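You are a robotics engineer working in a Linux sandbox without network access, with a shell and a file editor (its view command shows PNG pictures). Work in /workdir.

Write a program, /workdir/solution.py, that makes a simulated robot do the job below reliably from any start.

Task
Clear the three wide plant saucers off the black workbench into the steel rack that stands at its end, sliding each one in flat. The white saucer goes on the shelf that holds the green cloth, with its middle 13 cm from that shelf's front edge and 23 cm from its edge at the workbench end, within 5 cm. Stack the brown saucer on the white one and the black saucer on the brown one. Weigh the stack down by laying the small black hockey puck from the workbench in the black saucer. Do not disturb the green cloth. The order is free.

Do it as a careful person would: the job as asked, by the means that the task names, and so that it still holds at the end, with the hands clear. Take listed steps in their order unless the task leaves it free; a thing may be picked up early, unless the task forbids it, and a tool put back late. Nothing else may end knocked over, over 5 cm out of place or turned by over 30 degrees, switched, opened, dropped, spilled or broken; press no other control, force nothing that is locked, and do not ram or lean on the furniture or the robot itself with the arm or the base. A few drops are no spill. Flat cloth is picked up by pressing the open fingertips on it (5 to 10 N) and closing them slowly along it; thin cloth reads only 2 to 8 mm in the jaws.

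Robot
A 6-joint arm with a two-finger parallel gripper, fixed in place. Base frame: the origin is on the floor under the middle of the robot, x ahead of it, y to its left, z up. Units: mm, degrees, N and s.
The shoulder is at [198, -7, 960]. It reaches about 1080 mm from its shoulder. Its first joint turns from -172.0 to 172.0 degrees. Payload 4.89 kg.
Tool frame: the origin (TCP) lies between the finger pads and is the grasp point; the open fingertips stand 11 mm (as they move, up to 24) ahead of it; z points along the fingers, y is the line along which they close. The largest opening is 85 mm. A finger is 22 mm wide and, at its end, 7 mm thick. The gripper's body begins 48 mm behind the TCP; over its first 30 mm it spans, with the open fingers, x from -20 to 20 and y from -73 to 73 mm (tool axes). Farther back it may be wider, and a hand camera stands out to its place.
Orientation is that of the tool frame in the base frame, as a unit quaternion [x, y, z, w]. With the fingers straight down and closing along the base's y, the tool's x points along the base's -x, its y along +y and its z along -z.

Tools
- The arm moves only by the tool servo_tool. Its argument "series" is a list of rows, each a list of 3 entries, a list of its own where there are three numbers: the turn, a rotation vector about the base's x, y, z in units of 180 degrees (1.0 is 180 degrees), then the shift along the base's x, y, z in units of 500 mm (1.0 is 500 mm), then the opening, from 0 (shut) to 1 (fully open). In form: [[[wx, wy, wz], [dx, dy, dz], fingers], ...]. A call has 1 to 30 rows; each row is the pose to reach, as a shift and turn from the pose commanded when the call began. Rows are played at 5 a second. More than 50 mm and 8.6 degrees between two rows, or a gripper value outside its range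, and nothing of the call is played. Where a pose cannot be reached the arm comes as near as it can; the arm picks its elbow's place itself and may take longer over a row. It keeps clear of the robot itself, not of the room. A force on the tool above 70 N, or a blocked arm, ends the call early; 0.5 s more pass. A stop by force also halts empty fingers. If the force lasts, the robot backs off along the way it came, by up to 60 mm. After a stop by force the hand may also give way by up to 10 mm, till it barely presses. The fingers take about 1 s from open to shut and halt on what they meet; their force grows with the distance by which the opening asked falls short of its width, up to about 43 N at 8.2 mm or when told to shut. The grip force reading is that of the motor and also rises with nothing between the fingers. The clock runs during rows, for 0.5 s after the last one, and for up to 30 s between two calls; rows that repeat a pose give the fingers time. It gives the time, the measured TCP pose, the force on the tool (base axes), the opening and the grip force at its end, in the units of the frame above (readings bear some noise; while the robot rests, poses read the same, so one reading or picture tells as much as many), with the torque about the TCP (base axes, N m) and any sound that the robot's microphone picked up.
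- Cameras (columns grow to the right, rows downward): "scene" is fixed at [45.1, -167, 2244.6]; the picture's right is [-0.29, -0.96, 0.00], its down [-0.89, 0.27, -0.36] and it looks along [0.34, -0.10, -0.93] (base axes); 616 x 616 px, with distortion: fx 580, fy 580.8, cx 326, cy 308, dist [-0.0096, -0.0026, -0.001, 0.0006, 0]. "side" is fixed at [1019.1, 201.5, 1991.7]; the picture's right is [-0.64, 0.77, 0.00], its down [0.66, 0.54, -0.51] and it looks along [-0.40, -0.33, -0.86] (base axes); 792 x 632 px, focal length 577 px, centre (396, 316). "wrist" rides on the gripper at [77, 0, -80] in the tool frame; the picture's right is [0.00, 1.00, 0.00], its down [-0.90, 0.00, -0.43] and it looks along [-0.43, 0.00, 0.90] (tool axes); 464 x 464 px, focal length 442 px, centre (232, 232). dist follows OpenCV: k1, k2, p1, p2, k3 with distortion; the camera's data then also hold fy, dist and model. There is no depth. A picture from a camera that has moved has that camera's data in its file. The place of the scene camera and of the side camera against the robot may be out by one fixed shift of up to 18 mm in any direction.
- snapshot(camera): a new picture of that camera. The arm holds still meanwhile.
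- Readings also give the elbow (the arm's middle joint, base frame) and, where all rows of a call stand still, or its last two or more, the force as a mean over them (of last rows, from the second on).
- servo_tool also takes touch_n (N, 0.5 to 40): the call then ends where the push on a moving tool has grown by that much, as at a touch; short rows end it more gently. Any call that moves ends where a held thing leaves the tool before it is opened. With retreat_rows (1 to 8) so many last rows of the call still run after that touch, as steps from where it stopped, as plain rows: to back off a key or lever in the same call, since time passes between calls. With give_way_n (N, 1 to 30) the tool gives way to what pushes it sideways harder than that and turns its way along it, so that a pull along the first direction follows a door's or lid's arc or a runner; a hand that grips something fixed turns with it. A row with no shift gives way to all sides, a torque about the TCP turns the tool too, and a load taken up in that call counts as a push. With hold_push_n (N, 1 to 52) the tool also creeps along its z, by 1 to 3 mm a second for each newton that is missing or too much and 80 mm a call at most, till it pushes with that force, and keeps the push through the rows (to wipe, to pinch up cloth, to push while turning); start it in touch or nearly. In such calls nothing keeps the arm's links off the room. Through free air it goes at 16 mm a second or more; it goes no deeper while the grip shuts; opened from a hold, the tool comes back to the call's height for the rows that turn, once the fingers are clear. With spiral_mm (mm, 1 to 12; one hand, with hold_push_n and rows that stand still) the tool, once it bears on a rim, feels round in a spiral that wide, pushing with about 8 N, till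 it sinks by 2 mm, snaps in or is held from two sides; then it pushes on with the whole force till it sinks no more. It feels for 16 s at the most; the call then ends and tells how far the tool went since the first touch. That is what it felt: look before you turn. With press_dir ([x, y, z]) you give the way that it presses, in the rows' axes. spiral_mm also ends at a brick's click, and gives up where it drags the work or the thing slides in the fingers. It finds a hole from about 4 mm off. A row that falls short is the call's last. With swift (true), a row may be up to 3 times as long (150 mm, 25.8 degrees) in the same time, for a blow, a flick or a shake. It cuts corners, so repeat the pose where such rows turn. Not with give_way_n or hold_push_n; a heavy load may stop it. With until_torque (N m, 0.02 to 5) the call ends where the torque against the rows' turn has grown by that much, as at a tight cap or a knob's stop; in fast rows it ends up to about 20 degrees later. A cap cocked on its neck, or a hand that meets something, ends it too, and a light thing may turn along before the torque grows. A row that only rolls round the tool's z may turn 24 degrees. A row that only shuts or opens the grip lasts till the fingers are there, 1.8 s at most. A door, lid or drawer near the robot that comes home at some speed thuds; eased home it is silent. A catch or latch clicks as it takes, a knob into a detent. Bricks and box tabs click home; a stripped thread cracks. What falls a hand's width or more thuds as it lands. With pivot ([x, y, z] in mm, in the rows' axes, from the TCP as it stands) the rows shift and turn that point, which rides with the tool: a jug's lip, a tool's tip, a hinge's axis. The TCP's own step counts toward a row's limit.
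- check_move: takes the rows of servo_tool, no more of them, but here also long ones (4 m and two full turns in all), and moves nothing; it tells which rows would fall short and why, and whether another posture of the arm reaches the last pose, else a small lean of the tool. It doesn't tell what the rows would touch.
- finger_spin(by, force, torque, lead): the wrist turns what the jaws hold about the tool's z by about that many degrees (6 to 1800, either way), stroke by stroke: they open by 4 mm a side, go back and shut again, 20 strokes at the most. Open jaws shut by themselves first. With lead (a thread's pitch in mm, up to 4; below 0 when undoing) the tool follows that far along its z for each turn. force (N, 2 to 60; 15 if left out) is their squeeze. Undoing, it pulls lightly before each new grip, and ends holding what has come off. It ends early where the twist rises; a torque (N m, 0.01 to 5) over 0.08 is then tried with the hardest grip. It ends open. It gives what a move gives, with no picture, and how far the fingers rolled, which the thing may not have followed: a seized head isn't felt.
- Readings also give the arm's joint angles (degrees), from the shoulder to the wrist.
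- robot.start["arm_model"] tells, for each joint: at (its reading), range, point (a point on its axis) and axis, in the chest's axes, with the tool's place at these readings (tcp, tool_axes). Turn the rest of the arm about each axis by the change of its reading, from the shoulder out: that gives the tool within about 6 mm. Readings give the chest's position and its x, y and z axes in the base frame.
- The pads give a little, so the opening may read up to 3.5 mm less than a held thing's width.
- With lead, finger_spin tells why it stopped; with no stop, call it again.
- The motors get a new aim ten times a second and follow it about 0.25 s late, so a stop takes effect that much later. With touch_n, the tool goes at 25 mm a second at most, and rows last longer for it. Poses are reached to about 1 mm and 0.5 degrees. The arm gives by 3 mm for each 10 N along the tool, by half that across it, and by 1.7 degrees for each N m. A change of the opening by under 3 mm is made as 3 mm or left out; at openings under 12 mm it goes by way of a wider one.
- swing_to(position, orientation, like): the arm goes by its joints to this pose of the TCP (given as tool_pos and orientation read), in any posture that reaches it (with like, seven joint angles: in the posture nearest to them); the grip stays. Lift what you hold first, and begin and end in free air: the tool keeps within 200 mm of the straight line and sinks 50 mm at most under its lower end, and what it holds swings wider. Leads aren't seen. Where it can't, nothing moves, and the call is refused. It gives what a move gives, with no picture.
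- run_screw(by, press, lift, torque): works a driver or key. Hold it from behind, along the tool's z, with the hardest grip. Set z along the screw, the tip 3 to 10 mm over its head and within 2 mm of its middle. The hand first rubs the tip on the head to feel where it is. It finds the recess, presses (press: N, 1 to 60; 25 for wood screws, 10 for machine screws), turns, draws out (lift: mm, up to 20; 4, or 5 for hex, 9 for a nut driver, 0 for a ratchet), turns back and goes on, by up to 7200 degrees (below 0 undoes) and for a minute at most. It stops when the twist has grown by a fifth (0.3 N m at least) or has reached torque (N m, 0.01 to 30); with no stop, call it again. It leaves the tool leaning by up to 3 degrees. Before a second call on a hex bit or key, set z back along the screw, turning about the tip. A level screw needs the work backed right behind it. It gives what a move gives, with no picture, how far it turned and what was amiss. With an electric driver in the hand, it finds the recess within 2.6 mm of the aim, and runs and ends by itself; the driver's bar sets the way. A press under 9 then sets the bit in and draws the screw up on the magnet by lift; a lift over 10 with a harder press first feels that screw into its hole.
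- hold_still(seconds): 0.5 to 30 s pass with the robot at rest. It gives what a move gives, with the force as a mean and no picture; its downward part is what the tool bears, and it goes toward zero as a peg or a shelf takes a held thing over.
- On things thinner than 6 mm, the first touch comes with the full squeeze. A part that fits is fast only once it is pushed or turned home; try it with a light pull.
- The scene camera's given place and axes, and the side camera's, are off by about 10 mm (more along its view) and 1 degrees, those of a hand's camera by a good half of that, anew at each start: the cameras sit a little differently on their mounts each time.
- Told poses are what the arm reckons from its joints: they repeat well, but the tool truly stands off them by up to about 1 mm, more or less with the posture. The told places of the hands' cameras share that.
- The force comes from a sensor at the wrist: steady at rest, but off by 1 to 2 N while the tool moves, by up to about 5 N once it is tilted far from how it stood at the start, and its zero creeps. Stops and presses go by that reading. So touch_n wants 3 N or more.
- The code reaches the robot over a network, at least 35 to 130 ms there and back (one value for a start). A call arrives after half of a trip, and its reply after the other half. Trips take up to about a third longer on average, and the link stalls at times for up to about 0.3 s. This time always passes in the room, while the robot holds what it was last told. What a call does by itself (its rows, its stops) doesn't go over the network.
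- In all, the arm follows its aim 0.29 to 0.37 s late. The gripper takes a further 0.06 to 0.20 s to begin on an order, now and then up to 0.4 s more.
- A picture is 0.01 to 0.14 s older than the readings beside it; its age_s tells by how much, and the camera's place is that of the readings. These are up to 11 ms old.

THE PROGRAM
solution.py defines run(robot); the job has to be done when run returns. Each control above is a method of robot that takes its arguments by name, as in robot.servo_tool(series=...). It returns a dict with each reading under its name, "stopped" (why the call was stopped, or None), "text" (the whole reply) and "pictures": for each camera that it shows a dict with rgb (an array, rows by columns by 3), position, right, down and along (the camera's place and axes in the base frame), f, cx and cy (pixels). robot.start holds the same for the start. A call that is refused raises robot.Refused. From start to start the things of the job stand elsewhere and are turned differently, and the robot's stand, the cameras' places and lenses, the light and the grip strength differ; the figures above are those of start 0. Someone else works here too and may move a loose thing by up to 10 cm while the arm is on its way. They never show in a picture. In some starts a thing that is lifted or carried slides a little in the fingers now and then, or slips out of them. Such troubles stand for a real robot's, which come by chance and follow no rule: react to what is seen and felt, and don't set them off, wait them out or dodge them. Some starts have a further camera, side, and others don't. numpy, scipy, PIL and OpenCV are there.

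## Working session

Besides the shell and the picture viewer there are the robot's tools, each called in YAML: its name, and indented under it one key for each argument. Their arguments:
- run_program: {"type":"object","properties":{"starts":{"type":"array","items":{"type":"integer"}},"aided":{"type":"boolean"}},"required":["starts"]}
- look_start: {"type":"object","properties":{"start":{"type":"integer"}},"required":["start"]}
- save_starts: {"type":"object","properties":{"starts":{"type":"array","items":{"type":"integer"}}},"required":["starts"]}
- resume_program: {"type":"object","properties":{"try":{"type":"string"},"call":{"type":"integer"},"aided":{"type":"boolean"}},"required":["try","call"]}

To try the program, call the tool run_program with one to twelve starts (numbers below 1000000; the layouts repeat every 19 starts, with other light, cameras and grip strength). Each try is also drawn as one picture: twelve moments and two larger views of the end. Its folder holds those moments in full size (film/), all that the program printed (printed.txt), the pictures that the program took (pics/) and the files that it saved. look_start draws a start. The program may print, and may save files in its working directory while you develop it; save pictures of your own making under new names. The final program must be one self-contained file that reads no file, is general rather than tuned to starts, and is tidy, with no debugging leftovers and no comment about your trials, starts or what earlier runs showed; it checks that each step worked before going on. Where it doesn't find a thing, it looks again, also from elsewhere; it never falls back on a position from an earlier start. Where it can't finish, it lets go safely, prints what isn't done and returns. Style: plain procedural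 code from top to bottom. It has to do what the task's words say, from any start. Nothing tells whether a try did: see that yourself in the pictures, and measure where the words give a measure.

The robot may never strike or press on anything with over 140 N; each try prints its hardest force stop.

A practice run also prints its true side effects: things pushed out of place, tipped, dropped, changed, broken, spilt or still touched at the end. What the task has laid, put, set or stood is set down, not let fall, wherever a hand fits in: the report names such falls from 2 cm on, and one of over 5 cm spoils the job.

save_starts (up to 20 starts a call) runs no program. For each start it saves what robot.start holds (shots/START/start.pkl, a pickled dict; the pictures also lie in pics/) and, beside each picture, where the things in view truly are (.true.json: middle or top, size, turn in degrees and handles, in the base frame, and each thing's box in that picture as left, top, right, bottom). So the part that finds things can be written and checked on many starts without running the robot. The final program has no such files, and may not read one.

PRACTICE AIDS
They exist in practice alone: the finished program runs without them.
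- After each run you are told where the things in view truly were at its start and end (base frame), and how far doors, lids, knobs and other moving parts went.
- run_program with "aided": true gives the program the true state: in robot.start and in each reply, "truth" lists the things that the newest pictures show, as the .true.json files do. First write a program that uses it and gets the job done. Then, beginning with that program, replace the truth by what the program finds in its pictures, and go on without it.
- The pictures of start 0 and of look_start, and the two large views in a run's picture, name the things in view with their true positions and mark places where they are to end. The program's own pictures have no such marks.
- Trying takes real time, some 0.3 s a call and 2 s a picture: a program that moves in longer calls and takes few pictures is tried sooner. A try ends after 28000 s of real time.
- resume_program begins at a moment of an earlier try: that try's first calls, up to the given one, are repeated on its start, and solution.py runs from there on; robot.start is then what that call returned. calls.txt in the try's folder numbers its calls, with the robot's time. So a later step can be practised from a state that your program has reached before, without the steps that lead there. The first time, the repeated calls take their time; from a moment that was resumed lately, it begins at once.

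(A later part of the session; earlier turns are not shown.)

View /workdir/a.png

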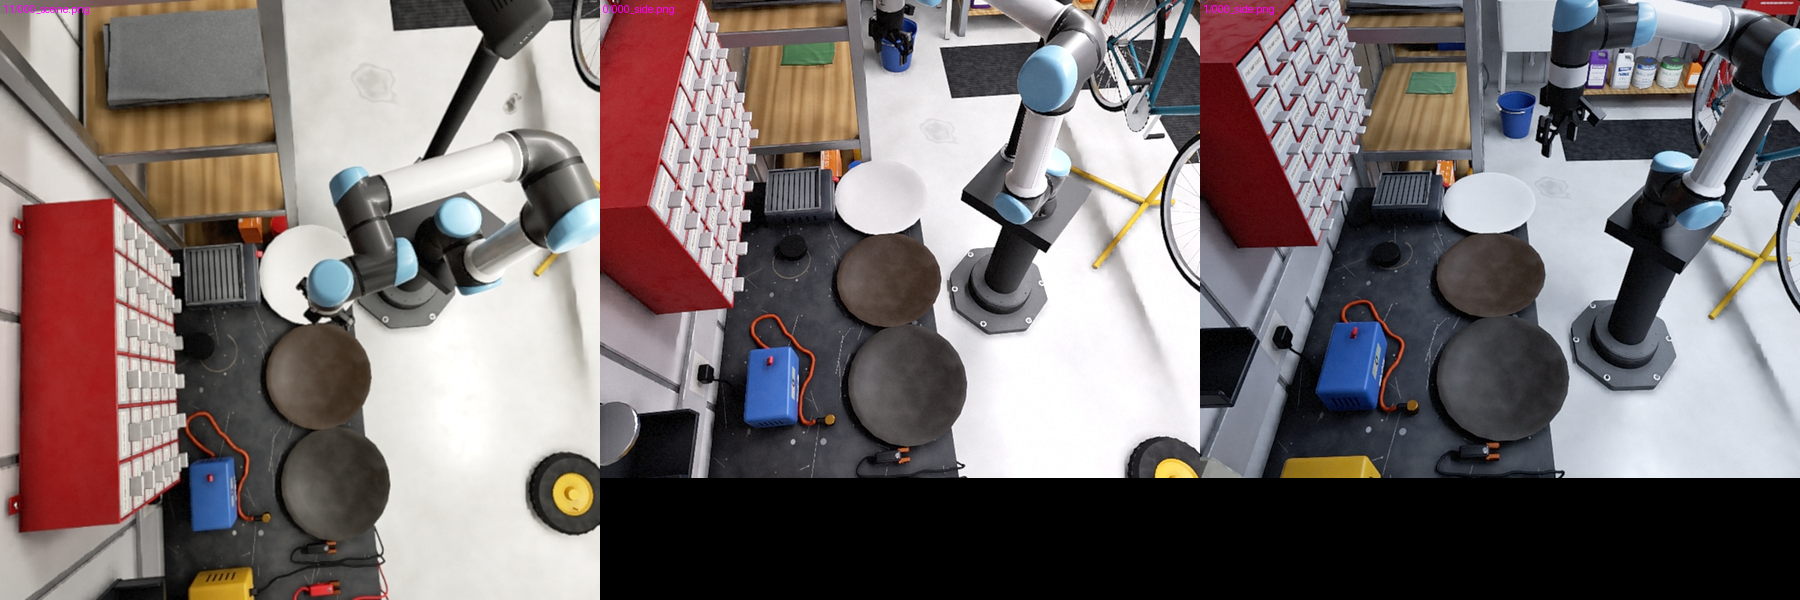

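```bash
cd /workdir && ls && cat build.sh && cat src/1_head.py && cat src/2_arm.py
```

```text
__pycache__
a.png
b.png
build.sh
dev.py
kin.py
lg.sh
m_scene0.png
m_scene1.png
m_side0.png
m_side1.png
m_wrist0.png
m_wrist1.png
mont.py
mv.py
pics
runs
shots
solution.py
src
start0
t1.py
t2.py
t3.py
t4.py
t5.py
t6.py
t7.py
t8.py
t9.py
tab.py
tp.py
#!/bin/bash
cd /workdir; cat src/1_head.py src/2_arm.py src/3_move.py src/${1:-4_see}.py src/5_job.py src/9_debug.py > solution.py; python3 -m py_compile solution.py
"""Slide three plant saucers into the rack, stack them and lay the puck on top.

Units are mm, degrees and N. Work is laid out in the rack's frame: its origin
lies on the floor under the shelf's front corner at the workbench end, x runs
along the front edge away from the bench, y to the wall and z up.
"""
import itertools

import cv2
import numpy as np
from scipy.interpolate import interp1d
from scipy.optimize import least_squares
from scipy.sparse import csr_matrix
from scipy.sparse.csgraph import dijkstra
from scipy.spatial import cKDTree
from scipy.spatial.transform import Rotation

UP = np.array([0.0, 0.0, 1.0])

# The things of the job.
COLOURS = ("white", "brown", "black")
GOAL = np.array([230.0, 130.0])
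RIM, THICK = 140.0, 22.0
PUCK_RADIUS, PUCK_THICK = 36.5, 25.0

# The furniture, and the boxes (low corner, high corner) that the arm keeps out of.
BENCH_TOP, SHELF_TOP = 880.0, 980.0
BENCH_FRONT = -135.0
KEEP_OUT = np.array([
    [[-1800, BENCH_FRONT, 0], [-60, 450, BENCH_TOP]],  # workbench
    [[-1800, -175, 0], [-890, 450, 1100]],             # charger, battery and leads
    [[-805, 222, 0], [-635, 335, 1000]],               # inflator
    [[-830, 160, 0], [-520, 370, 910]],                # its hose
    [[-236, 125, 0], [-62, 450, 957]],                 # glove dryer
    [[-108, 106, 0], [-82, 125, 935]],                 # its switch
    [[-655, 330, 1195], [-150, 450, 1570]],            # drawer cabinet
    [[-1800, 450, 0], [1500, 600, 2500]],              # wall
    [[-1800, -1500, 0], [1500, -1020, 2500]],          # the floor behind the robot
    [[0, 0, 0], [680, 450, SHELF_TOP]],                # rack, up to the shelf
    [[0, 0, 1310], [680, 450, 2500]],                  # rack, from the next shelf on
    [[0, 0, 0], [42, 42, 2500]],                       # its front post at the bench
    [[0, 378, 0], [42, 450, 2500]],                    # its rear post at the bench
    [[638, 0, 0], [1500, 450, 2500]],                  # its far posts and the next rack
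], float)

# The arm: where its first two axes cross, its joint ranges, and its stand as
# upright cylinders (x, y, radius, foot, top) in the base frame.
SHOULDER = np.array([60.0, 0.0, 960.0])
JOINT_LOW = np.array([-167.0, -92.0, 8.0, -63.0, -168.0, -172.0])
JOINT_HIGH = np.array([167.0, 109.0, 162.0, 270.0, 168.0, 172.0])
STAND = np.array([[5, -72, 215, 0, 800], [-80, -190, 28, 0, 1500], [-80, -190, 130, 1500, 1620]], float)

# The hand.
OPEN = 85.0
TIP = 23.0
PINCH, PINCH_OPENING = 42.0, 36.0
PUCK_DIP = 21.0
CARRY_CEILING = 1180.0
CAMERA_PLACE = np.array([77.0, 0.0, -80.0])
CAMERA_VIEW = np.array([-0.43, 0.0, 0.903])

# What is known at the moment: the arm's readings, the rack's frame and the things seen.
now = {}


def heading(degrees):
    return np.array([np.cos(np.radians(degrees)), np.sin(np.radians(degrees)), 0.0])


def bearing(vector):
    return np.degrees(np.arctan2(vector[1], vector[0]))


def at_height(place, height):
    return np.array([place[0], place[1], height], float)


def to_base(points):
    return np.asarray(points) @ now["axes"].T + now["origin"]


def to_rack(points):
    return (np.asarray(points) - now["origin"]) @ now["axes"]


def hand_axes(course, dip, roll):
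    """Tool axes for fingers that point along `course`, dipped; roll 0 has the camera on top, 90 on the right."""
    dip, roll = np.radians([dip, roll])
    z = heading(course) * np.cos(dip) - UP * np.sin(dip)
    top = heading(course) * np.sin(dip) + UP * np.cos(dip)
    x = top * np.cos(roll) + np.cross(z, top) * np.sin(roll)
    return np.column_stack([x, np.cross(z, x), z])


# ---------------------------------------------------------------- the arm's model

def arm_shape(joints):
    """For rows of joint angles: the TCP, the tool axes and the ends of the links, in the base frame."""
    a = np.radians(np.atleast_2d(joints)).T[:, :, None]
    ahead = np.cos(a[0]) * [1, 0, 0] + np.sin(a[0]) * [0, 1, 0]
    left = np.cross(UP, ahead)
    upper, fore, drop = (ahead * np.sin(t) + UP * np.cos(t)
                         for t in (a[1], a[1] + a[2], a[1] + a[2] - a[3] + np.pi / 2))
    ends = [SHOULDER + 138 * left]
    for link in (425 * upper, -131 * left, 392 * fore, 127 * left, 100 * drop):
        ends.append(ends[-1] + link)
    z = left * np.cos(a[4]) + np.cross(left, drop) * np.sin(a[4])
    x = -drop * np.cos(a[5]) - np.cross(z, drop) * np.sin(a[5])
    return ends[-1] + 242 * z, np.stack([x, np.cross(z, x), z], -1), ends


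def joints_for(place, axes):
    """The joint angles for a tool pose in the rack's frame, wrist hanging; None if out of reach or near a singularity."""
    axes = now["axes"] @ axes
    z = axes[:, 2]
    wrist = to_base(place) - 242 * z - SHOULDER
    radius = np.hypot(wrist[0], wrist[1])
    if radius < 155:
        return None
    first = np.radians(bearing(wrist)) - np.arcsin(134 / radius)
    ahead = heading(np.degrees(first))
    left = np.cross(UP, ahead)
    fifth = -np.arccos(np.clip(z @ left, -1, 1))
    if abs(np.sin(fifth)) < 0.2:
        return None
    drop = np.cross((z - left * np.cos(fifth)) / np.sin(fifth), left)
    out, high = (wrist - 100 * drop) @ ahead, (wrist - 100 * drop)[2]
    bend = (out ** 2 + high ** 2 - 425 ** 2 - 392 ** 2) / (2 * 425 * 392)
    if abs(bend) > 1:
        return None
    elbow = np.arccos(bend)
    second = np.arctan2(out, high) - np.arctan2(392 * np.sin(elbow), 425 + 392 * bend)
    fourth = second + elbow + np.pi / 2 - np.arctan2(drop @ ahead, drop[2])
    sixth = np.arctan2(-axes[:, 0] @ np.cross(z, drop), -axes[:, 0] @ drop)
    joints = (np.degrees([first, second, elbow, fourth, fifth, sixth]) + 180) % 360 - 180
    return joints if np.all((joints > JOINT_LOW) & (joints < JOINT_HIGH)) else None


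def hand_balls(opening, fingers):
    """Balls (x, y, z, radius) in the tool frame that cover the hand and what it holds."""
    balls = [[0, 0, z, 44] for z in (-255, -220, -185, -150, -115)] + [[72, 0, -88, 26], [0, 0, -85, 36]]
    balls += [[0, y, -63, 21] for y in (-52, -26, 26, 52)]
    for side in (-1, 1):
        balls.append([0, side * (27 + 0.3 * opening), -32, 18])
        if fingers:
            balls += [[0, side * (opening / 2 + 4), z, 11] for z in (-10, 14 - opening / 9)]
    if fingers and now["held"] == "puck":
        balls += [[0, 0, 5, 36]]
    elif fingers and now["held"]:
        for radius, count in ((RIM - 7, 40), (95, 16), (50, 8)):
            balls += [[radius * x, 0, RIM - 12 + radius * y, 12]
                      for x, y, _ in map(heading, np.arange(count) * 360 / count)]
    return np.array(balls, float)


def ball_chain(start, end, count, radius):
    share = np.linspace(0, 1, count)[None, :, None]
    return start[:, None] * (1 - share) + end[:, None] * share, np.full(count, float(radius))


def join_balls(*groups):
    return np.concatenate([g[0] for g in groups], 1).astype(np.float32), np.concatenate([g[1] for g in groups])


def gap_between(one, other):
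    apart = one[0][:, :, None] - other[0][:, None]
    return (np.sqrt(np.einsum("nijk,nijk->nij", apart, apart)) - one[1][:, None] - other[1]).min((1, 2))


def gap_to_cylinders(points, radii, cylinders):
    gap = np.full(len(points), np.inf)
    for x, y, radius, foot, top in cylinders:
        aside = np.maximum(np.hypot(points[..., 0] - x, points[..., 1] - y) - radius, 0)
        above = np.maximum(np.maximum(foot - points[..., 2], points[..., 2] - top), 0)
        gap = np.minimum(gap, (np.hypot(aside, above) - radii).min(1))
    return gap


def clearance(joints, opening=None, fingers=True, without=None):
    """For rows of joint angles: how far the arm, the hand and its load stay from the room and the robot."""
    tcp, axes, ends = arm_shape(joints)
    shoulder, elbow_out, elbow_in, wrist1, wrist2, wrist3 = ends
    opening = now["width"] if opening is None else opening
    balls = hand_balls(opening, fingers)
    hand = tcp[:, None] + balls[:, :3] @ axes.transpose(0, 2, 1), balls[:, 3]
    centre = np.broadcast_to(SHOULDER, tcp.shape)
    trunk = join_balls(ball_chain(centre - 140 * UP, centre + 15 * UP, 4, 62), ball_chain(centre, shoulder, 3, 62))
    upper = join_balls(ball_chain(shoulder, elbow_out, 8, 54), ball_chain(elbow_out, elbow_in, 3, 61))
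    fore = ball_chain(elbow_in, wrist1, 9, 45)
    wrist = join_balls(ball_chain(wrist1 - 0.1 * (wrist2 - wrist1), wrist2, 4, 44), ball_chain(wrist2, wrist3, 3, 44))
    # The robot halts at fixed distances from itself, so little more room than these is needed.
    gap = 4 + 3 * np.min([gap_between(wrist, join_balls(trunk, upper)) - 42,
                          gap_between(hand, join_balls(trunk, upper)) - 31,
                          gap_between((hand[0][:, 5:], hand[1][5:]), fore) - 17 - opening / 4], 0)
    points, radii = join_balls(upper, fore, wrist, hand)
    gap = np.minimum(gap, gap_to_cylinders(points, radii, STAND) + 10)
    if now["held"]:
        gap = np.minimum(gap, CARRY_CEILING - tcp[:, 2])
    points = to_rack(points).astype(np.float32)
    for low, high in KEEP_OUT.astype(np.float32):
        outside = np.maximum(np.maximum(low - points, points - high), 0)
        gap = np.minimum(gap, (np.sqrt(np.einsum("nik,nik->ni", outside, outside)) - radii).min(1) - now["doubt"])
    lying = [(x, y, PUCK_RADIUS if name == "puck" else RIM, top - THICK, top)
             for name, (x, y, top) in now["things"].items() if name not in (now["held"], without)]
    return np.minimum(gap, gap_to_cylinders(points, radii, lying))


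# ---------------------------------------------------------------- finding a way

def keep_level(joints):
    """With a load in the hand, set the fourth and sixth joint so that the load stays flat."""
    if now["held"]:
        dip, roll = (PUCK_DIP, 0) if now["held"] == "puck" else (0, 90)
        fifth = np.radians(joints[..., 4])
        lean = np.arcsin(np.clip(np.sin(np.radians(dip)) / np.minimum(np.sin(fifth), -0.01), -1, 1))
        joints[..., 3] = joints[..., 1] + joints[..., 2] - 90 + np.degrees(lean)
        joints[..., 5] = roll + np.degrees(np.arctan2(np.sin(lean) * np.cos(fifth), np.cos(lean)))
    return joints


def joint_steps(start, end, step=1.5):
    return keep_level(np.linspace(start, end, int(np.abs(end - start).max() / step) + 2))


def tightness(gaps):
    return 1 + np.exp((35 - gaps) / 9)


def leg_cost(start, end, floor):
    """The length of a straight joint move, weighted up where it is tight or singular; infinite below `floor`."""
    steps = joint_steps(start, end)
    gaps = clearance(steps)
    if gaps.min() < floor:
        return np.inf
    return np.linalg.norm(end - start) * np.mean(tightness(gaps) + (30 if now["held"] else 3) * ~regular(steps)) + 4


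def regular(joints):
    """Which rows are in range and far enough from the wrist's and the shoulder's singularity to stop at."""
    joints = np.atleast_2d(joints)
    out = np.linalg.norm((arm_shape(joints)[2][-1] - SHOULDER)[:, :2], axis=1)
    bend = np.sin(np.radians(joints[:, 4]))
    bent = bend < -0.45 if now["held"] == "puck" else np.abs(bend) > 0.2
    return (out > 146) & bent & np.all((joints > JOINT_LOW) & (joints < JOINT_HIGH), 1)


def roadmap_route(start, goal, floor, count, rng):
    """The cheapest route over a roadmap of random postures, whose legs are checked as they are needed."""
    spread = np.array([45, 50, 50, 35, 70, 10]) * (1 + count / 15000)
    low = np.maximum(np.minimum(start, goal) - spread, JOINT_LOW)
    high = np.minimum(np.maximum(start, goal) + spread, JOINT_HIGH)
    nodes = keep_level(rng.uniform(low, high, (count * 8, 6)))
    height = arm_shape(nodes)[0][:, 2]
    useful = regular(nodes) & (height > BENCH_TOP) & (height < (CARRY_CEILING if now["held"] else 1600))
    nodes = np.vstack([start, goal, nodes[useful][:count]])
    gaps = np.concatenate([clearance(part) for part in np.array_split(nodes, count // 250)])
    gaps[:2] = np.maximum(gaps[:2], 20)
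    nodes, gaps = nodes[gaps > floor], gaps[gaps > floor]
    tree = cKDTree(nodes)
    near = tree.query(nodes, min(20, len(nodes)))[1]
    pairs = {(min(i, j), max(i, j)) for i, row in enumerate(near) for j in row[1:]}
    pairs |= {(min(i, j), max(i, j)) for i in (0, 1) for j in tree.query(nodes[i], min(120, len(nodes)))[1][1:]}
    index = {pair: k for k, pair in enumerate(sorted(pairs))}
    one, other = np.array(list(index)).T
    tight = tightness(gaps)
    costs = np.linalg.norm(nodes[one] - nodes[other], axis=1) * (tight[one] + tight[other]) / 2 + 4
    checked = set()
    for _ in range(400):
        graph = csr_matrix((costs, (one, other)), shape=(len(nodes),) * 2)
        total, before = dijkstra(graph, directed=False, indices=1, return_predecessors=True)
        if not np.isfinite(total[0]):
            return None
        route = [0]
        while route[-1] != 1:
            route.append(before[route[-1]])
        fresh = {index[min(leg), max(leg)] for leg in zip(route, route[1:])} - checked
        if not fresh:
            return list(nodes[route])
        for k in fresh:
            costs[k] = leg_cost(nodes[one[k]], nodes[other[k]], floor)
        checked |= fresh
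    return None


def ease_route(route, floor, rng):
    """Drop and shift the stops of a route while that makes it shorter or roomier."""
    costs = [leg_cost(a, b, floor) for a, b in zip(route, route[1:])]
    for turn in range(240):
        if len(route) < 3:
            break
        k = rng.integers(1, len(route) - 1)
        stops = [] if turn % 6 == 0 else [keep_level(route[k] + rng.normal(0, rng.choice([2, 6]), 6))]
        if stops and not regular(stops[0])[0]:
            continue
        piece = [route[k - 1], *stops, route[k + 1]]
        new = [leg_cost(a, b, floor) for a, b in zip(piece, piece[1:])]
        if sum(new) < costs[k - 1] + costs[k]:
            route[k - 1:k + 2], costs[k - 1:k + 1] = piece, new
    return route


def find_route(start, goal, seed):
    """Joint angles to pass through, from start to goal; None if no clear way is found."""
    ends = clearance([start, goal]).min()
    steps = joint_steps(start, goal)
    if regular(steps).all() and clearance(steps).min() > min(35, ends - 3):
        return [start, goal]
    rng = np.random.default_rng(seed)
    floor = min(12, ends - 3)
    for count in (1500, 5000, 15000):
        route = roadmap_route(start, goal, floor, count, rng)
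        if route:
            return ease_route(route, floor, rng)
    return None
```

```bash
cd /workdir && cat src/3_move.py && cat src/4_stub.py && cat src/9_debug.py
```

```text
# ---------------------------------------------------------------- moving

def note(reply):
    """Keep the readings of a reply; tell whether its call ran to the end."""
    now["joints"] = np.delete(np.array(reply["joint angles"], float), 2)
    now["tcp"] = np.array(reply["tool_pos"], float)
    now["turn"] = Rotation.from_quat(reply["orientation"])
    now["width"] = reply["width"]
    return not reply["stopped"]


def hand_place():
    return to_rack(now["tcp"])


def play(robot, shifts, turns, **options):
    """Play rows of shifts (mm) and turns (degrees) in the base frame; tell whether they ran without a stop."""
    rows = [[(turn / 180).tolist(), (shift / 500).tolist(), now["opening"] / OPEN] for shift, turn in zip(shifts, turns)]
    return note(robot.servo_tool(series=rows, **options))


def glide(robot, place, axes=None, opening=None, step=20.0, rest=0, **options):
    """Move the TCP along a straight line; tell whether it arrived without a stop."""
    if opening is not None:
        now["opening"] = opening
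    shift = to_base(place) - now["tcp"]
    turn = np.zeros(3)
    if axes is not None:
        turn = (Rotation.from_matrix(now["axes"] @ axes) * now["turn"].inv()).as_rotvec(degrees=True)
    count = int(min(30 - rest, max(np.linalg.norm(shift) / step, np.linalg.norm(turn) / 6) + 1))
    shares = np.minimum(np.arange(1, count + rest + 1) / count, 1)[:, None]
    return play(robot, shares * shift, shares * turn, **options) and np.linalg.norm(hand_place() - place) < 4


def set_jaws(robot, opening):
    if opening != now["opening"]:
        glide(robot, hand_place(), opening=opening, rest=5)


def holding():
    """Whether the jaws still stand on the thing that they took."""
    return now["width"] > (60 if now["held"] == "puck" else 7)


def swing(robot, joints):
    """Go by the joints, as is needed across a singularity; tell whether that ran without a stop."""
    tcp, axes, _ = arm_shape(joints)
    try:
        return note(robot.swing_to(position=tcp[0].tolist(), like=np.insert(joints, 2, 0).tolist(),
                                   orientation=Rotation.from_matrix(axes[0]).as_quat().tolist()))
    except robot.Refused as why:
        trace("refused", now["joints"], joints, str(why)[-60:])
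        return False


def sweep(robot, steps):
    """Lead the tool through as many joint steps as fit in a call, slowly where it is tight.

    Gives the number of steps that were meant to be passed, and whether the call ran without a stop.
    """
    tcp, axes, _ = arm_shape(steps)
    shifts, turns = tcp - now["tcp"], Rotation.from_matrix(axes) * now["turn"].inv()
    pace = np.clip(clearance(steps) * 1.2, 15, 30 if now["held"] else 45)
    rows = np.max([np.linalg.norm(np.diff(shifts, axis=0, prepend=0), axis=1) / pace,
                   np.abs(np.diff(steps, axis=0, prepend=now["joints"][None])).sum(1) / 16,
                   (turns * Rotation.concatenate([Rotation.identity(), turns[:-1]]).inv()).magnitude() / 0.11], 0).cumsum()
    count = np.searchsorted(rows, rows[-1] / np.ceil(rows[-1] / 24) + 1e-6)
    rows = np.append(0, rows[:max(count, 1)])
    speeds = np.minimum(np.arange(1, rows[-1] + 4), 3.0)
    speeds = np.minimum(speeds, speeds[::-1]).cumsum()
    poses = np.vstack([np.zeros(6), np.hstack([shifts, turns.as_rotvec(degrees=True)])])[:len(rows)]
    poses = interp1d(rows / rows[-1], poses, axis=0)(speeds / speeds[-1])
    return len(rows) - 1, play(robot, poses[:, :3], poses[:, 3:])


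def follow(robot, route):
    """Go along a route; tell whether its end was reached, with the load if there is one."""
    for start, end in zip(route, route[1:]):
        steps = joint_steps(start, end, 1.0)[1:]
        while len(steps):
            smooth = regular(steps)
            smooth[-1] = True
            if smooth[0]:
                count, ran = sweep(robot, steps[:len(steps) if smooth.all() else smooth.argmin()])
            else:
                count = min(smooth.argmax() + 3, len(steps))
                ran = swing(robot, steps[count - 1])
            if not ran or np.abs(now["joints"] - steps[count - 1]).max() > 8 or (now["held"] and not holding()):
                trace("off route", ran, steps[count - 1], now["joints"], now["width"])
                return False
            steps = steps[count:]
    return True


def travel(robot, place, axes):
    """Go through free air to a pose; tell whether it was reached, with the load if there is one."""
    goal = joints_for(place, axes)
    for seed in range(4):
        if goal is None or (now["held"] and not holding()):
            return False
        route = find_route(now["joints"], goal, seed)
        if route is None:
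            trace("no route", now["joints"], goal)
            return False
        if follow(robot, route):
            return True
    return False


def best_of(options, opening, without=None):
    """Choose among (cost, poses, ...) for a piece of work, counting tightness as a cost; gives (poses, ...) or None.

    The first pose is travelled to. At the others the fingers are at work, near the thing named by `without`.
    """
    best, least = None, np.inf
    for cost, poses, *rest in sorted(options, key=lambda option: option[0]):
        if cost + 8 > least:
            break
        joints = [joints_for(*pose) for pose in poses]
        if any(row is None for row in joints):
            continue
        gaps = clearance(joints, opening, False, without)
        gaps[0] = clearance(joints[0], opening)[0]
        if gaps.min() > 6 and cost + np.mean(600 / gaps) < least:
            best, least = (poses, *rest), cost + np.mean(600 / gaps)
    return best


def look_at(robot, spot, course, slope, distance, roll=0):
    """A wrist picture of `spot`, taken as nearly as the arm allows along the given line of sight."""
    options = []
    for aside, lower, farther in itertools.product(range(-40, 41, 8), (-12, -6, 0, 6, 12, 18), (-50, 0, 50)):
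        axes = hand_axes(course + aside, slope - lower - 25 * np.cos(np.radians(roll)), roll)
        place = spot - axes @ (CAMERA_VIEW * (distance + farther) + CAMERA_PLACE)
        options.append((abs(aside) / 2 + abs(lower) + abs(farther) / 10, [(place, axes)]))
    choice = best_of(options, OPEN)
    if choice is None or not travel(robot, *choice[0][0]):
        return None
    set_jaws(robot, OPEN)
    return snapshot(robot, "wrist")


import pickle
def snapshot(robot, cam):
    r = robot.snapshot(camera=cam)
    DATA.append(dict(pic=r["pictures"][cam], cam=cam, tag=now.get("tag"), truth=true_things(), tcp=now["tcp"], quat=now["turn"].as_quat(), width=now["width"], axes=now["axes"], origin=now["origin"]))
    return r["pictures"][cam]
DATA = []
def true_things():
    return {k: v.copy() for k, v in TRUE["things"].items()}
def find_workplace(robot):
    now["axes"], now["origin"] = TRUE["axes"], TRUE["origin"]
    now["things"] = true_things()
    now["doubt"] = 35
    for tag, *view in [("rackend", np.array([150, 130, SHELF_TOP]), 52, 46, 560, 0), ("rackfront", np.array([220, 90, SHELF_TOP]), 72, 45, 560, 0),
                       ("cal", np.array([-250, 0, 900]), 80, 62, 540, 70), ("cal", np.array([-450, 0, 900]), 110, 62, 400, -70), ("cal", np.array([-600, 0, 900]), 100, 62, 560, 0)]:
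        now["tag"] = tag
        pic = look_at(robot, *view)
        trace(tag, pic and to_rack(pic["position"]))
        now["doubt"] = 0
def find_saucer(robot, name):
    now["tag"] = "bench " + name
    if look_at(robot, now["things"][name] - [0, 20, 0], 90, 68, 500) is None: trace("NO LOOK")
    now["things"][name] = true_things()[name]
    return abs(now["things"][name][2] - 902) < 5
def find_in_rack(robot, name, target):
    now["tag"] = "rack " + name
    if look_at(robot, target - [10, 20, 0], 70, 45, 520) is None: trace("NO LOOK")
    now["things"].update({k: v for k, v in true_things().items() if v[2] > 990})
    return abs(now["things"][name][2] - target[2]) < 5
def find_puck(robot):
    now["tag"] = "puck"
    if look_at(robot, np.array([-350, 240, 900.]), 90, 58, 500) is None: trace("NO LOOK")
    now["things"]["puck"] = true_things()["puck"]
    return True


# ---- development only
import time as _time
np.set_printoptions(precision=1, suppress=True, linewidth=220)
TRUE = {"things": {}, "t": 0, "n": 0, "tilt": {}}
_LOG = []
def trace(*a):
    _LOG.append("%d %.0fs " % (TRUE["n"], TRUE["t"]) + " ".join(("%.1f" % x if isinstance(x, float) else str(x)) for x in a).replace("array", "").replace("np.float64", ""))
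    open("log.txt", "w").write("\n".join(_LOG) + "\n")
def _truth(r, what):
    TRUE["t"] = r.get("time_s", TRUE["t"])
    if "truth" not in r: return
    if "axes" not in TRUE:
        sh = [x for x in r["truth"] if "shelf" in x["name"]][0]
        TRUE["axes"] = Rotation.from_euler("z", sh["yaw"], degrees=True).as_matrix()
        TRUE["origin"] = at_height(sh["top"], 0) + TRUE["axes"] @ [-340, -210, 0]
    xs = [x for x in r["truth"] if x["name"] == "plant saucer"] + [x for x in r["truth"] if "puck" in x["name"]] + [x for x in r["truth"] if "glass cloth" in x["name"]]
    if len(xs) != 5: return
    for k, x in zip(COLOURS + ("puck", "cloth"), xs):
        p = (np.array(x["centre"], float) - TRUE["origin"]) @ TRUE["axes"] + UP * (12.5 if k == "puck" else 11)
        old = TRUE["things"].get(k) if k != "cloth" else TRUE.get("cloth")
        if k == now.get("held") and "tool_pos" in r:
            rel = (np.array(x["centre"], float) - r["tool_pos"]) @ Rotation.from_quat(r["orientation"]).as_matrix()
            if abs(x["tilt"] - TRUE["tilt"].get(k, 0)) > 6: trace("  #tilt", k, what, x["tilt"], "at", p, "rel", rel, "w", r["width"]); TRUE["tilt"][k] = x["tilt"]
            if TRUE.get("relk") == k and np.linalg.norm(rel - TRUE["rel"]) > 4: trace("  #in hand", k, what, TRUE["rel"], "->", rel, "at", p, "tilt", x["tilt"], "w", r["width"], r["stopped"])
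            if TRUE.get("relk") != k or np.linalg.norm(rel - TRUE["rel"]) > 4: TRUE["rel"], TRUE["relk"] = rel, k
        elif old is not None and np.linalg.norm(p - old) > 2.5:
            trace("  #moved", k, what, old, "->", p, "tilt", x.get("tilt"), "hand", (np.array(r.get("tool_pos", now["tcp"])) - TRUE["origin"]) @ TRUE["axes"])
        if k == "cloth": TRUE["cloth"] = p
        else: TRUE["things"][k] = p
    if not now.get("held"): TRUE["relk"] = None
class _Spy:
    def __init__(s, robot): s.r = robot; s.start = robot.start; s.Refused = robot.Refused; _truth(robot.start, "start")
    def __getattr__(s, name):
        def call(**k):
            TRUE["n"] += 1
            r = getattr(s.r, name)(**k); _truth(r, name)
            if r.get("stopped") and "as much as was" not in r["stopped"]: trace("  #stopped", name, r["stopped"])
            return r
        return call
_run = run
def run(robot):
    t = _time.process_time()
    try: _run(_Spy(robot))
    finally:
        import pickle; pickle.dump(DATA, open("data.pkl", "wb"))
        trace("END", {k: v.round().astype(int).tolist() for k, v in TRUE["things"].items()}, "cpu", _time.process_time() - t)
```

```bash
cd /workdir && cat src/5_job.py && cat t5.py && cat dev.py && cat lg.sh mont.py
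```

```text
# ---------------------------------------------------------------- the saucers

def pinch_depth():
    """How far the fingertips reach over the rim: the saucer thickens inwards, up to its flat foot."""
    return PINCH if now["width"] > THICK - 1.2 else (now["width"] - 9.3) / 0.36


def deepest_seat(course, depth):
    """How far behind an edge a saucer's middle may lie for the lower finger to stay off that surface."""
    return (RIM - depth - 7) * heading(course)[1] - 11 * abs(heading(course)[0])


def side_room(name, place):
    """How far a saucer lying at `place` on the bench is from the things and furniture beside it."""
    gaps = [np.linalg.norm(np.maximum(np.maximum(low[:2] - place[:2], place[:2] - high[:2]), 0)) - RIM - 6
            for low, high in KEEP_OUT[2:] if low[2] < BENCH_TOP]
    gaps += [np.linalg.norm(other[:2] - place[:2]) - RIM - (PUCK_RADIUS if key == "puck" else RIM - 4)
             for key, other in now["things"].items() if key != name and other[2] < SHELF_TOP]
    return min(gaps)


def pinch_poses(top, course, slant):
    """The poses for pinching a saucer's rim, coming in at a slant: above, before it, on it, lifted."""
    level, turned = hand_axes(course, 0, 90), hand_axes(course - slant / 4, 0, 90)
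    along, across = (RIM - PINCH) * heading(slant)[:2]
    way = np.sqrt((RIM + 12 + abs(slant) / 5) ** 2 - across ** 2) - along
    tips = top - heading(course) * (RIM - PINCH) - UP * THICK / 2
    before, on = tips - heading(course + slant) * way - turned[:, 2] * TIP, tips - level[:, 2] * TIP
    return [(before + UP * 55, turned), (before, turned), (on, level), (on + UP * 45, level)]


def choose_pinch(name):
    """The poses for pinching a saucer on the bench, and where it has to lie for them."""
    top = now["things"][name]
    options = []
    for course, aside, out in itertools.product(range(42, 133, 3), (0, -20, 20, -50, 50, -100, 100), (0, 10, 20)):
        seat = top + [aside, 0, 0]
        seat[1] = min(top[1], BENCH_FRONT + deepest_seat(course, PINCH)) - out
        moved = np.linalg.norm(seat - top)
        if moved < 3:
            seat, moved = top, 0
        elif side_room(name, seat) < 2 or seat[1] < BENCH_FRONT + 55 or seat[0] > -130:
            continue
        cost = moved / 3 + 15 * (moved > 0) + 8 * max(0, -side_room(name, seat)) + abs(course - 90) / 5
        options += [(cost + abs(slant) / 5, pinch_poses(seat, course, slant), seat)
                    for slant in (0, -55, 55) if 10 < course + slant < 170]
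    return best_of(options, PINCH_OPENING, name)


def drag(robot, name, to):
    """Slide a saucer by pressing the shut fingertips on its top."""
    top = now["things"][name]
    shift = at_height(to - top, 0)
    options = []
    for course, dip in itertools.product(range(40, 131, 10), (20, 30, 40, 50)):
        axes = hand_axes(course, dip, 0)
        start = top + heading(bearing(shift)) * 20 - axes @ [-11, 0, TIP]
        options.append((abs(dip - 40) / 2 + abs(course - 80) / 10,
                        [(place, axes) for place in (start + UP * 40, start, start + shift)]))
    choice = best_of(options, 0, name)
    if choice is None or not travel(robot, *choice[0][0]):
        return
    start, axes = choice[0][1]
    glide(robot, start + UP * 8, axes, opening=0, step=6, rest=2, touch_n=8)
    glide(robot, start - UP * 6, axes, step=2, touch_n=5)
    trace("drag touch", hand_place() - start)
    if abs(hand_place()[2] - start[2]) < 4:
        glide(robot, hand_place(), axes, rest=3, hold_push_n=9, press_dir=[0, 0, -1])
        glide(robot, hand_place() + shift, axes, step=4, rest=1, hold_push_n=9, press_dir=[0, 0, -1])
    glide(robot, at_height(hand_place(), start[2] + 40), axes)


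def take_saucer(robot, name):
    """One try at getting a saucer off the bench; tell whether it is in the hand."""
    for _ in range(6):
        choice = find_saucer(robot, name) and choose_pinch(name)
        trace("pinch", name, now["things"].get(name), choice and (choice[1], bearing(choice[0][2][1][:, 2]), bearing(choice[0][1][1][:, 2])))
        if not choice:
            return False
        (above, before, on, lifted), seat = choice
        if np.array_equal(seat, now["things"][name]):
            break
        drag(robot, name, seat - [0, 2, 0])
    else:
        return False
    if not travel(robot, *above):
        return False
    if glide(robot, *before, opening=PINCH_OPENING, step=8, rest=1, touch_n=8):
        glide(robot, *on, step=4, touch_n=6)
        set_jaws(robot, 0)
        trace("pinched", hand_place() - on[0], now["width"], now["joints"])
        if pinch_depth() > 28:
            now["held"] = name
            glide(robot, hand_place() + UP * 45, on[1], step=8)
            if holding():
                return True
            now["held"] = None
            glide(robot, *above, opening=PINCH_OPENING)
            return False
        set_jaws(robot, PINCH_OPENING)
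        glide(robot, *before, step=10)
    glide(robot, *above)
    return False


def choose_landing(target, level):
    """The poses for setting the held saucer down, short of `target` so that the lower finger is free, and its place."""
    depth = pinch_depth()
    options = []
    for course, skew in itertools.product(range(42, 91, 3), (0, 12, 24, 36)):
        way, axes = heading(course + skew), hand_axes(course, 0, 90)
        back = (depth + 8) / heading(skew)[0] if level else (target[1] - deepest_seat(course, depth)) / way[1]
        seat = target - way * max(back, 0)
        on = seat - heading(course) * (RIM + TIP - depth) - UP * now["width"] / 2
        off = on - heading(course) * (depth + 10)
        poses = [(place, axes) for place in (on + UP * 40, on, off, off + UP * 50)]
        options.append((back / 5 + abs(course + skew - 75) / 5, poses, seat))
    return best_of(options, 30)


def set_saucer_down(robot, name, target, level):
    """Carry the held saucer flat into the rack and let go of it there; tell whether that was done."""
    for _ in range(3):
        depth, choice = pinch_depth(), choose_landing(target, level)
        trace("landing", name, depth, choice and (choice[1], bearing(choice[0][0][1][:, 2])))
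        if choice is None or not travel(robot, *choice[0][0]):
            return False
        if abs(pinch_depth() - depth) < 3:
            break
    (_, (on, axes), off, clear), seat = choice
    glide(robot, on + UP * 10, axes, step=7, touch_n=8)
    glide(robot, on - UP * 5, axes, step=2, touch_n=4)
    trace("landed", hand_place() - on, pinch_depth())
    now["things"][name], now["held"] = seat, None
    set_jaws(robot, 32)
    glide(robot, *off, step=8)
    glide(robot, *clear)
    return True


def push(robot, name, to):
    """Slide a saucer in the rack by pushing the shut fingertips on its rim; tell whether they could get behind it."""
    top = now["things"][name]
    way = heading(bearing(to - top))
    options = []
    for course, dip in itertools.product(range(39, 121, 3), (0, 15, 30)):
        skew, axes = abs(course - bearing(way)), hand_axes(course, dip, 90)
        corner = 11 * np.clip(way @ axes[:, 0] * 12, -1, 1)
        tip = -way * RIM - UP * 3 - axes @ [corner, 0, TIP]
        places = top + tip - way * 14 + UP * 45, top + tip - way * 14, to + tip - way * 1.5
        if skew < 40:
            options.append((skew / 2 + abs(dip - 15) / 5, [(place, axes) for place in places]))
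    choice = best_of(options, 0, name)
    trace("push", name, top, to, choice and choice[0][0][1][:, 2])
    if choice is None:
        return False
    above, before, end = choice[0]
    set_jaws(robot, 0)
    if not travel(robot, *above):
        return False
    if glide(robot, *before, step=8, touch_n=6):
        glide(robot, *end, step=4, touch_n=12)
        glide(robot, hand_place() - way * 20, step=10)
    glide(robot, hand_place() + UP * 45)
    return True


def seat_saucer(robot, name, target):
    """Slide the top saucer in the rack until it is seen at `target`."""
    for _ in range(5):
        if not find_in_rack(robot, name, target):
            return False
        if np.linalg.norm(now["things"][name] - target) < 10:
            return True
        if not push(robot, name, target):
            drag(robot, name, target)
    return False


# ---------------------------------------------------------------- the puck

def puck_poses(foot, course):
    """The poses for gripping or releasing the puck that stands at `foot`: back from it, on it, lifted."""
    axes = hand_axes(course, PUCK_DIP, 0)
    on = foot + UP * (4 - (axes @ [-11, 0, 15])[2])
    return [(on - axes[:, 2] * 70 + UP * 15, axes), (on, axes), (on + UP * 40, axes)]


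def take_puck(robot):
    """One try at getting the puck off the bench; tell whether it is in the hand."""
    if not find_puck(robot):
        return False
    foot = now["things"]["puck"] - UP * PUCK_THICK
    choice = best_of([(abs(course - 90) / 10, puck_poses(foot, course)) for course in range(20, 151, 5)], OPEN, "puck")
    if choice is None or not travel(robot, *choice[0][0]):
        return False
    back, on, lifted = choice[0]
    now["tag"] = "puckclose"; snapshot(robot, "wrist")
    glide(robot, *on, step=5, touch_n=6)
    trace("puck approach", hand_place() - on[0], bearing(on[1][:, 2]))
    if np.linalg.norm(hand_place() - on[0]) < 5:
        set_jaws(robot, 0)
        now["held"] = "puck"
        if holding() and glide(robot, *lifted, step=10) and holding():
            return True
        now["held"] = None
    glide(robot, *back, opening=OPEN, step=10)
    return False


def set_puck_down(robot, top):
    """Lay the held puck on the saucer whose middle is at `top`; tell whether that was done."""
    options = [(short + abs(course - 70) / 10, puck_poses(top - heading(course) * short, course)[::-1])
               for course, short in itertools.product(range(42, 100, 3), (0, 10, 20))]
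    choice = best_of(options, OPEN, "black")
    if choice is None or not travel(robot, *choice[0][0]):
        return False
    _, (on, axes), back = choice[0]
    now["tag"] = "puckheld"; snapshot(robot, "wrist")
    glide(robot, on - UP * 8, axes, step=2.5, touch_n=4)
    trace("puck landed", hand_place() - on, now["width"])
    now["things"]["puck"], now["held"] = at_height(on, top[2] + PUCK_THICK), None
    set_jaws(robot, OPEN)
    glide(robot, *back, step=10)
    return True


def run(robot):
    now.update(held=None, opening=OPEN, things={}, doubt=0)
    note(robot.start)
    find_workplace(robot)
    for level, name in enumerate(COLOURS):
        target = at_height(now["things"][COLOURS[level - 1]] if level else GOAL, SHELF_TOP + THICK * (level + 1))
        for _ in range(3):
            if take_saucer(robot, name) and set_saucer_down(robot, name, target, level):
                break
            if now["held"] and holding():
                return trace("STUCK")
            now["held"] = None
        else:
            return trace("FAILED", name)
        trace("seated", seat_saucer(robot, name, target))
    for _ in range(3):
        if take_puck(robot) and set_puck_down(robot, now["things"]["black"]):
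            break
        if now["held"] and holding():
            return trace("STUCK")
        now["held"] = None
    find_in_rack(robot, "black", now["things"]["black"])
    trace("DONE")
import time,sys
exec(''.join(open('src/'+f).read() for f in ('1_head.py','2_arm.py','3_move.py','5_job.py')))
from dev import load,room
np.set_printoptions(precision=0,suppress=True,linewidth=200)
def trace(*a): pass
def setup(s):
    d,t=load(s);R,o=room(t); now.update(axes=R,origin=o+R@[-340,-210,0],held=None,opening=85,doubt=0,things={'white':np.array((-160,-20,902.)),'brown':np.array((-445,-20,902.)),'black':np.array((-730,-40,902.))})
    pk=[x for x in t if 'puck' in x['name']][0]; now['things']['puck']=at_height(to_rack(pk['centre']),905)
    return d
def show(r):
    if r is None: return 'NO ROUTE'
    st=np.vstack([joint_steps(p,q) for p,q in zip(r,r[1:])])
    return 'legs %d gap %d zmax %d irregular %d elbow %d len %d'%(len(r)-1,clearance(st).min(),arm_shape(st)[0][:,2].max(),(~regular(st)).sum(),st[:,2].max(),len(st))
if __name__=='__main__':
  for s in map(int,sys.argv[1:]):
    setup(s); print('layout',s)
    rooms=lambda P,op,n:[int(clearance(joints_for(*p),op,k==0,n if k else None)[0]) for k,p in enumerate(P)]
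    for level,name in enumerate(COLOURS):
        now.update(held=None,opening=85,width=85); t=time.time()
        c=choose_pinch(name)
        if c is None: print(' no pinch',name); continue
        P,seat=c; now['things'][name]=seat; r0=rooms(P,36,name); a=joints_for(*P[3])
        now.update(held=name,opening=0,width=22); target=at_height(GOAL,SHELF_TOP+THICK*(level+1))
        l=choose_landing(target,level)
        if l is None: print(' no landing',name); continue
        r=find_route(a,joints_for(*l[0][0]),0)
        print('  ',name,'%d/%d'%(bearing(P[1][1][:,2]),bearing(P[2][1][:,2])),seat[:2],r0,'land %d'%bearing(l[0][0][1][:,2]),l[1][:2],rooms(l[0],30,None),show(r),'%.1fs'%(time.time()-t))
        now['things'][name]=target
    now.update(held=None,width=85); foot=now['things']['puck']-UP*25
    P=best_of([(abs(course - 90) / 10, puck_poses(foot, course)) for course in range(20, 151, 5)], OPEN, "puck")[0]; r0=rooms(P,85,'puck')
    now.update(held='puck',width=69); top=now['things']['black']
    L=best_of([(short + abs(course - 70) / 10, puck_poses(top - heading(course) * short, course)[::-1]) for course, short in itertools.product(range(42, 100, 3), (0, 10, 20))], OPEN, "black")[0]
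    print('   puck %d'%bearing(P[0][1][:,2]),r0,'land %d'%bearing(L[0][1][:,2]),rooms(L,85,'black'),show(find_route(joints_for(*P[2]),joints_for(*L[0]),0)))
import pickle,json,numpy as np,cv2
from PIL import Image
def load(s):
    d=pickle.load(open(f'/workdir/shots/{s}/start.pkl','rb'))
    t=json.load(open(f'/workdir/shots/{s}/pics/000_scene.true.json'))['things']
    return d,t
def room(t):
    sh=[x for x in t if 'shelf' in x['name']][0]
    a=np.radians(sh['yaw']); R=np.array([[np.cos(a),-np.sin(a),0],[np.sin(a),np.cos(a),0],[0,0,1]]); o=np.array([*sh['top'][:2],0])
    return R,o
def proj(c,P):
    d=np.asarray(P,float)-np.array(c['position']); z=d@np.array(c['along']); x=d@np.array(c['right'])/z; y=d@np.array(c['down'])/z
    if c.get('dist') is not None:
        k1,k2,p1,p2,k3=c['dist']; r=x*x+y*y; g=1+k1*r+k2*r*r+k3*r**3
        x,y=x*g+2*p1*x*y+p2*(r+2*x*x),y*g+p1*(r+2*y*y)+2*p2*x*y
    return np.stack([c['f']*x+c['cx'],c.get('fy',c['f'])*y+c['cy']],-1)
def rect(c,R,o,z,u0,u1,v0,v1,s=1,gamma=0.6,grid=100):
    U,V=np.meshgrid(np.arange(u0,u1,s),np.arange(v1,v0,-s))
    P=np.stack([U,V,0*U+z],-1)@R.T+o
    p=proj(c,P).astype(np.float32)
    im=cv2.remap(c['rgb'],p[...,0],p[...,1],cv2.INTER_CUBIC)
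    im=(255*(im/255.)**gamma).astype(np.uint8)
    if grid:
      for u in range(int(np.ceil(u0/grid))*grid,u1,grid):
        for v in range(int(np.ceil(v0/grid))*grid,v1,grid):
            q=(int((u-u0)/s),int((v1-v)/s)); cv2.drawMarker(im,q,(0,255,0),cv2.MARKER_CROSS,7)
            if v==int(np.ceil(v0/grid))*grid+grid: cv2.putText(im,str(u),q,0,0.4,(255,0,255))
            if u==int(np.ceil(u0/grid))*grid: cv2.putText(im,str(v),q,0,0.4,(255,0,255))
    return im
#!/bin/bash
# lg.sh N [pattern]: logs of the last N runs
for d in $(ls -d /workdir/runs/*/ | tail -${1:-1}); do echo "== $(basename $d)"; grep -E "${2:-.}" $d/log.txt | cut -c1-${3:-200}; done
import sys,glob
from PIL import Image,ImageDraw
import numpy as np
def mont(fs,out='a.png',cols=4,size=464,gamma=0.75):
    rows=(len(fs)+cols-1)//cols
    W=Image.new('RGB',(cols*size,rows*size))
    for i,f in enumerate(fs):
        im=Image.open(f).convert('RGB'); k=size/max(im.size); im=im.resize((int(im.size[0]*k),int(im.size[1]*k)),Image.LANCZOS)
        im=Image.fromarray((255*(np.array(im)/255.)**gamma).astype(np.uint8))
        ImageDraw.Draw(im).text((3,3),'/'.join(f.split('/')[-3::2]),fill=(255,0,255)); W.paste(im,((i%cols)*size,(i//cols)*size))
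    W.save(out)
if __name__=='__main__':
    mont(sys.argv[3:],cols=int(sys.argv[1]),size=int(sys.argv[2]))
```

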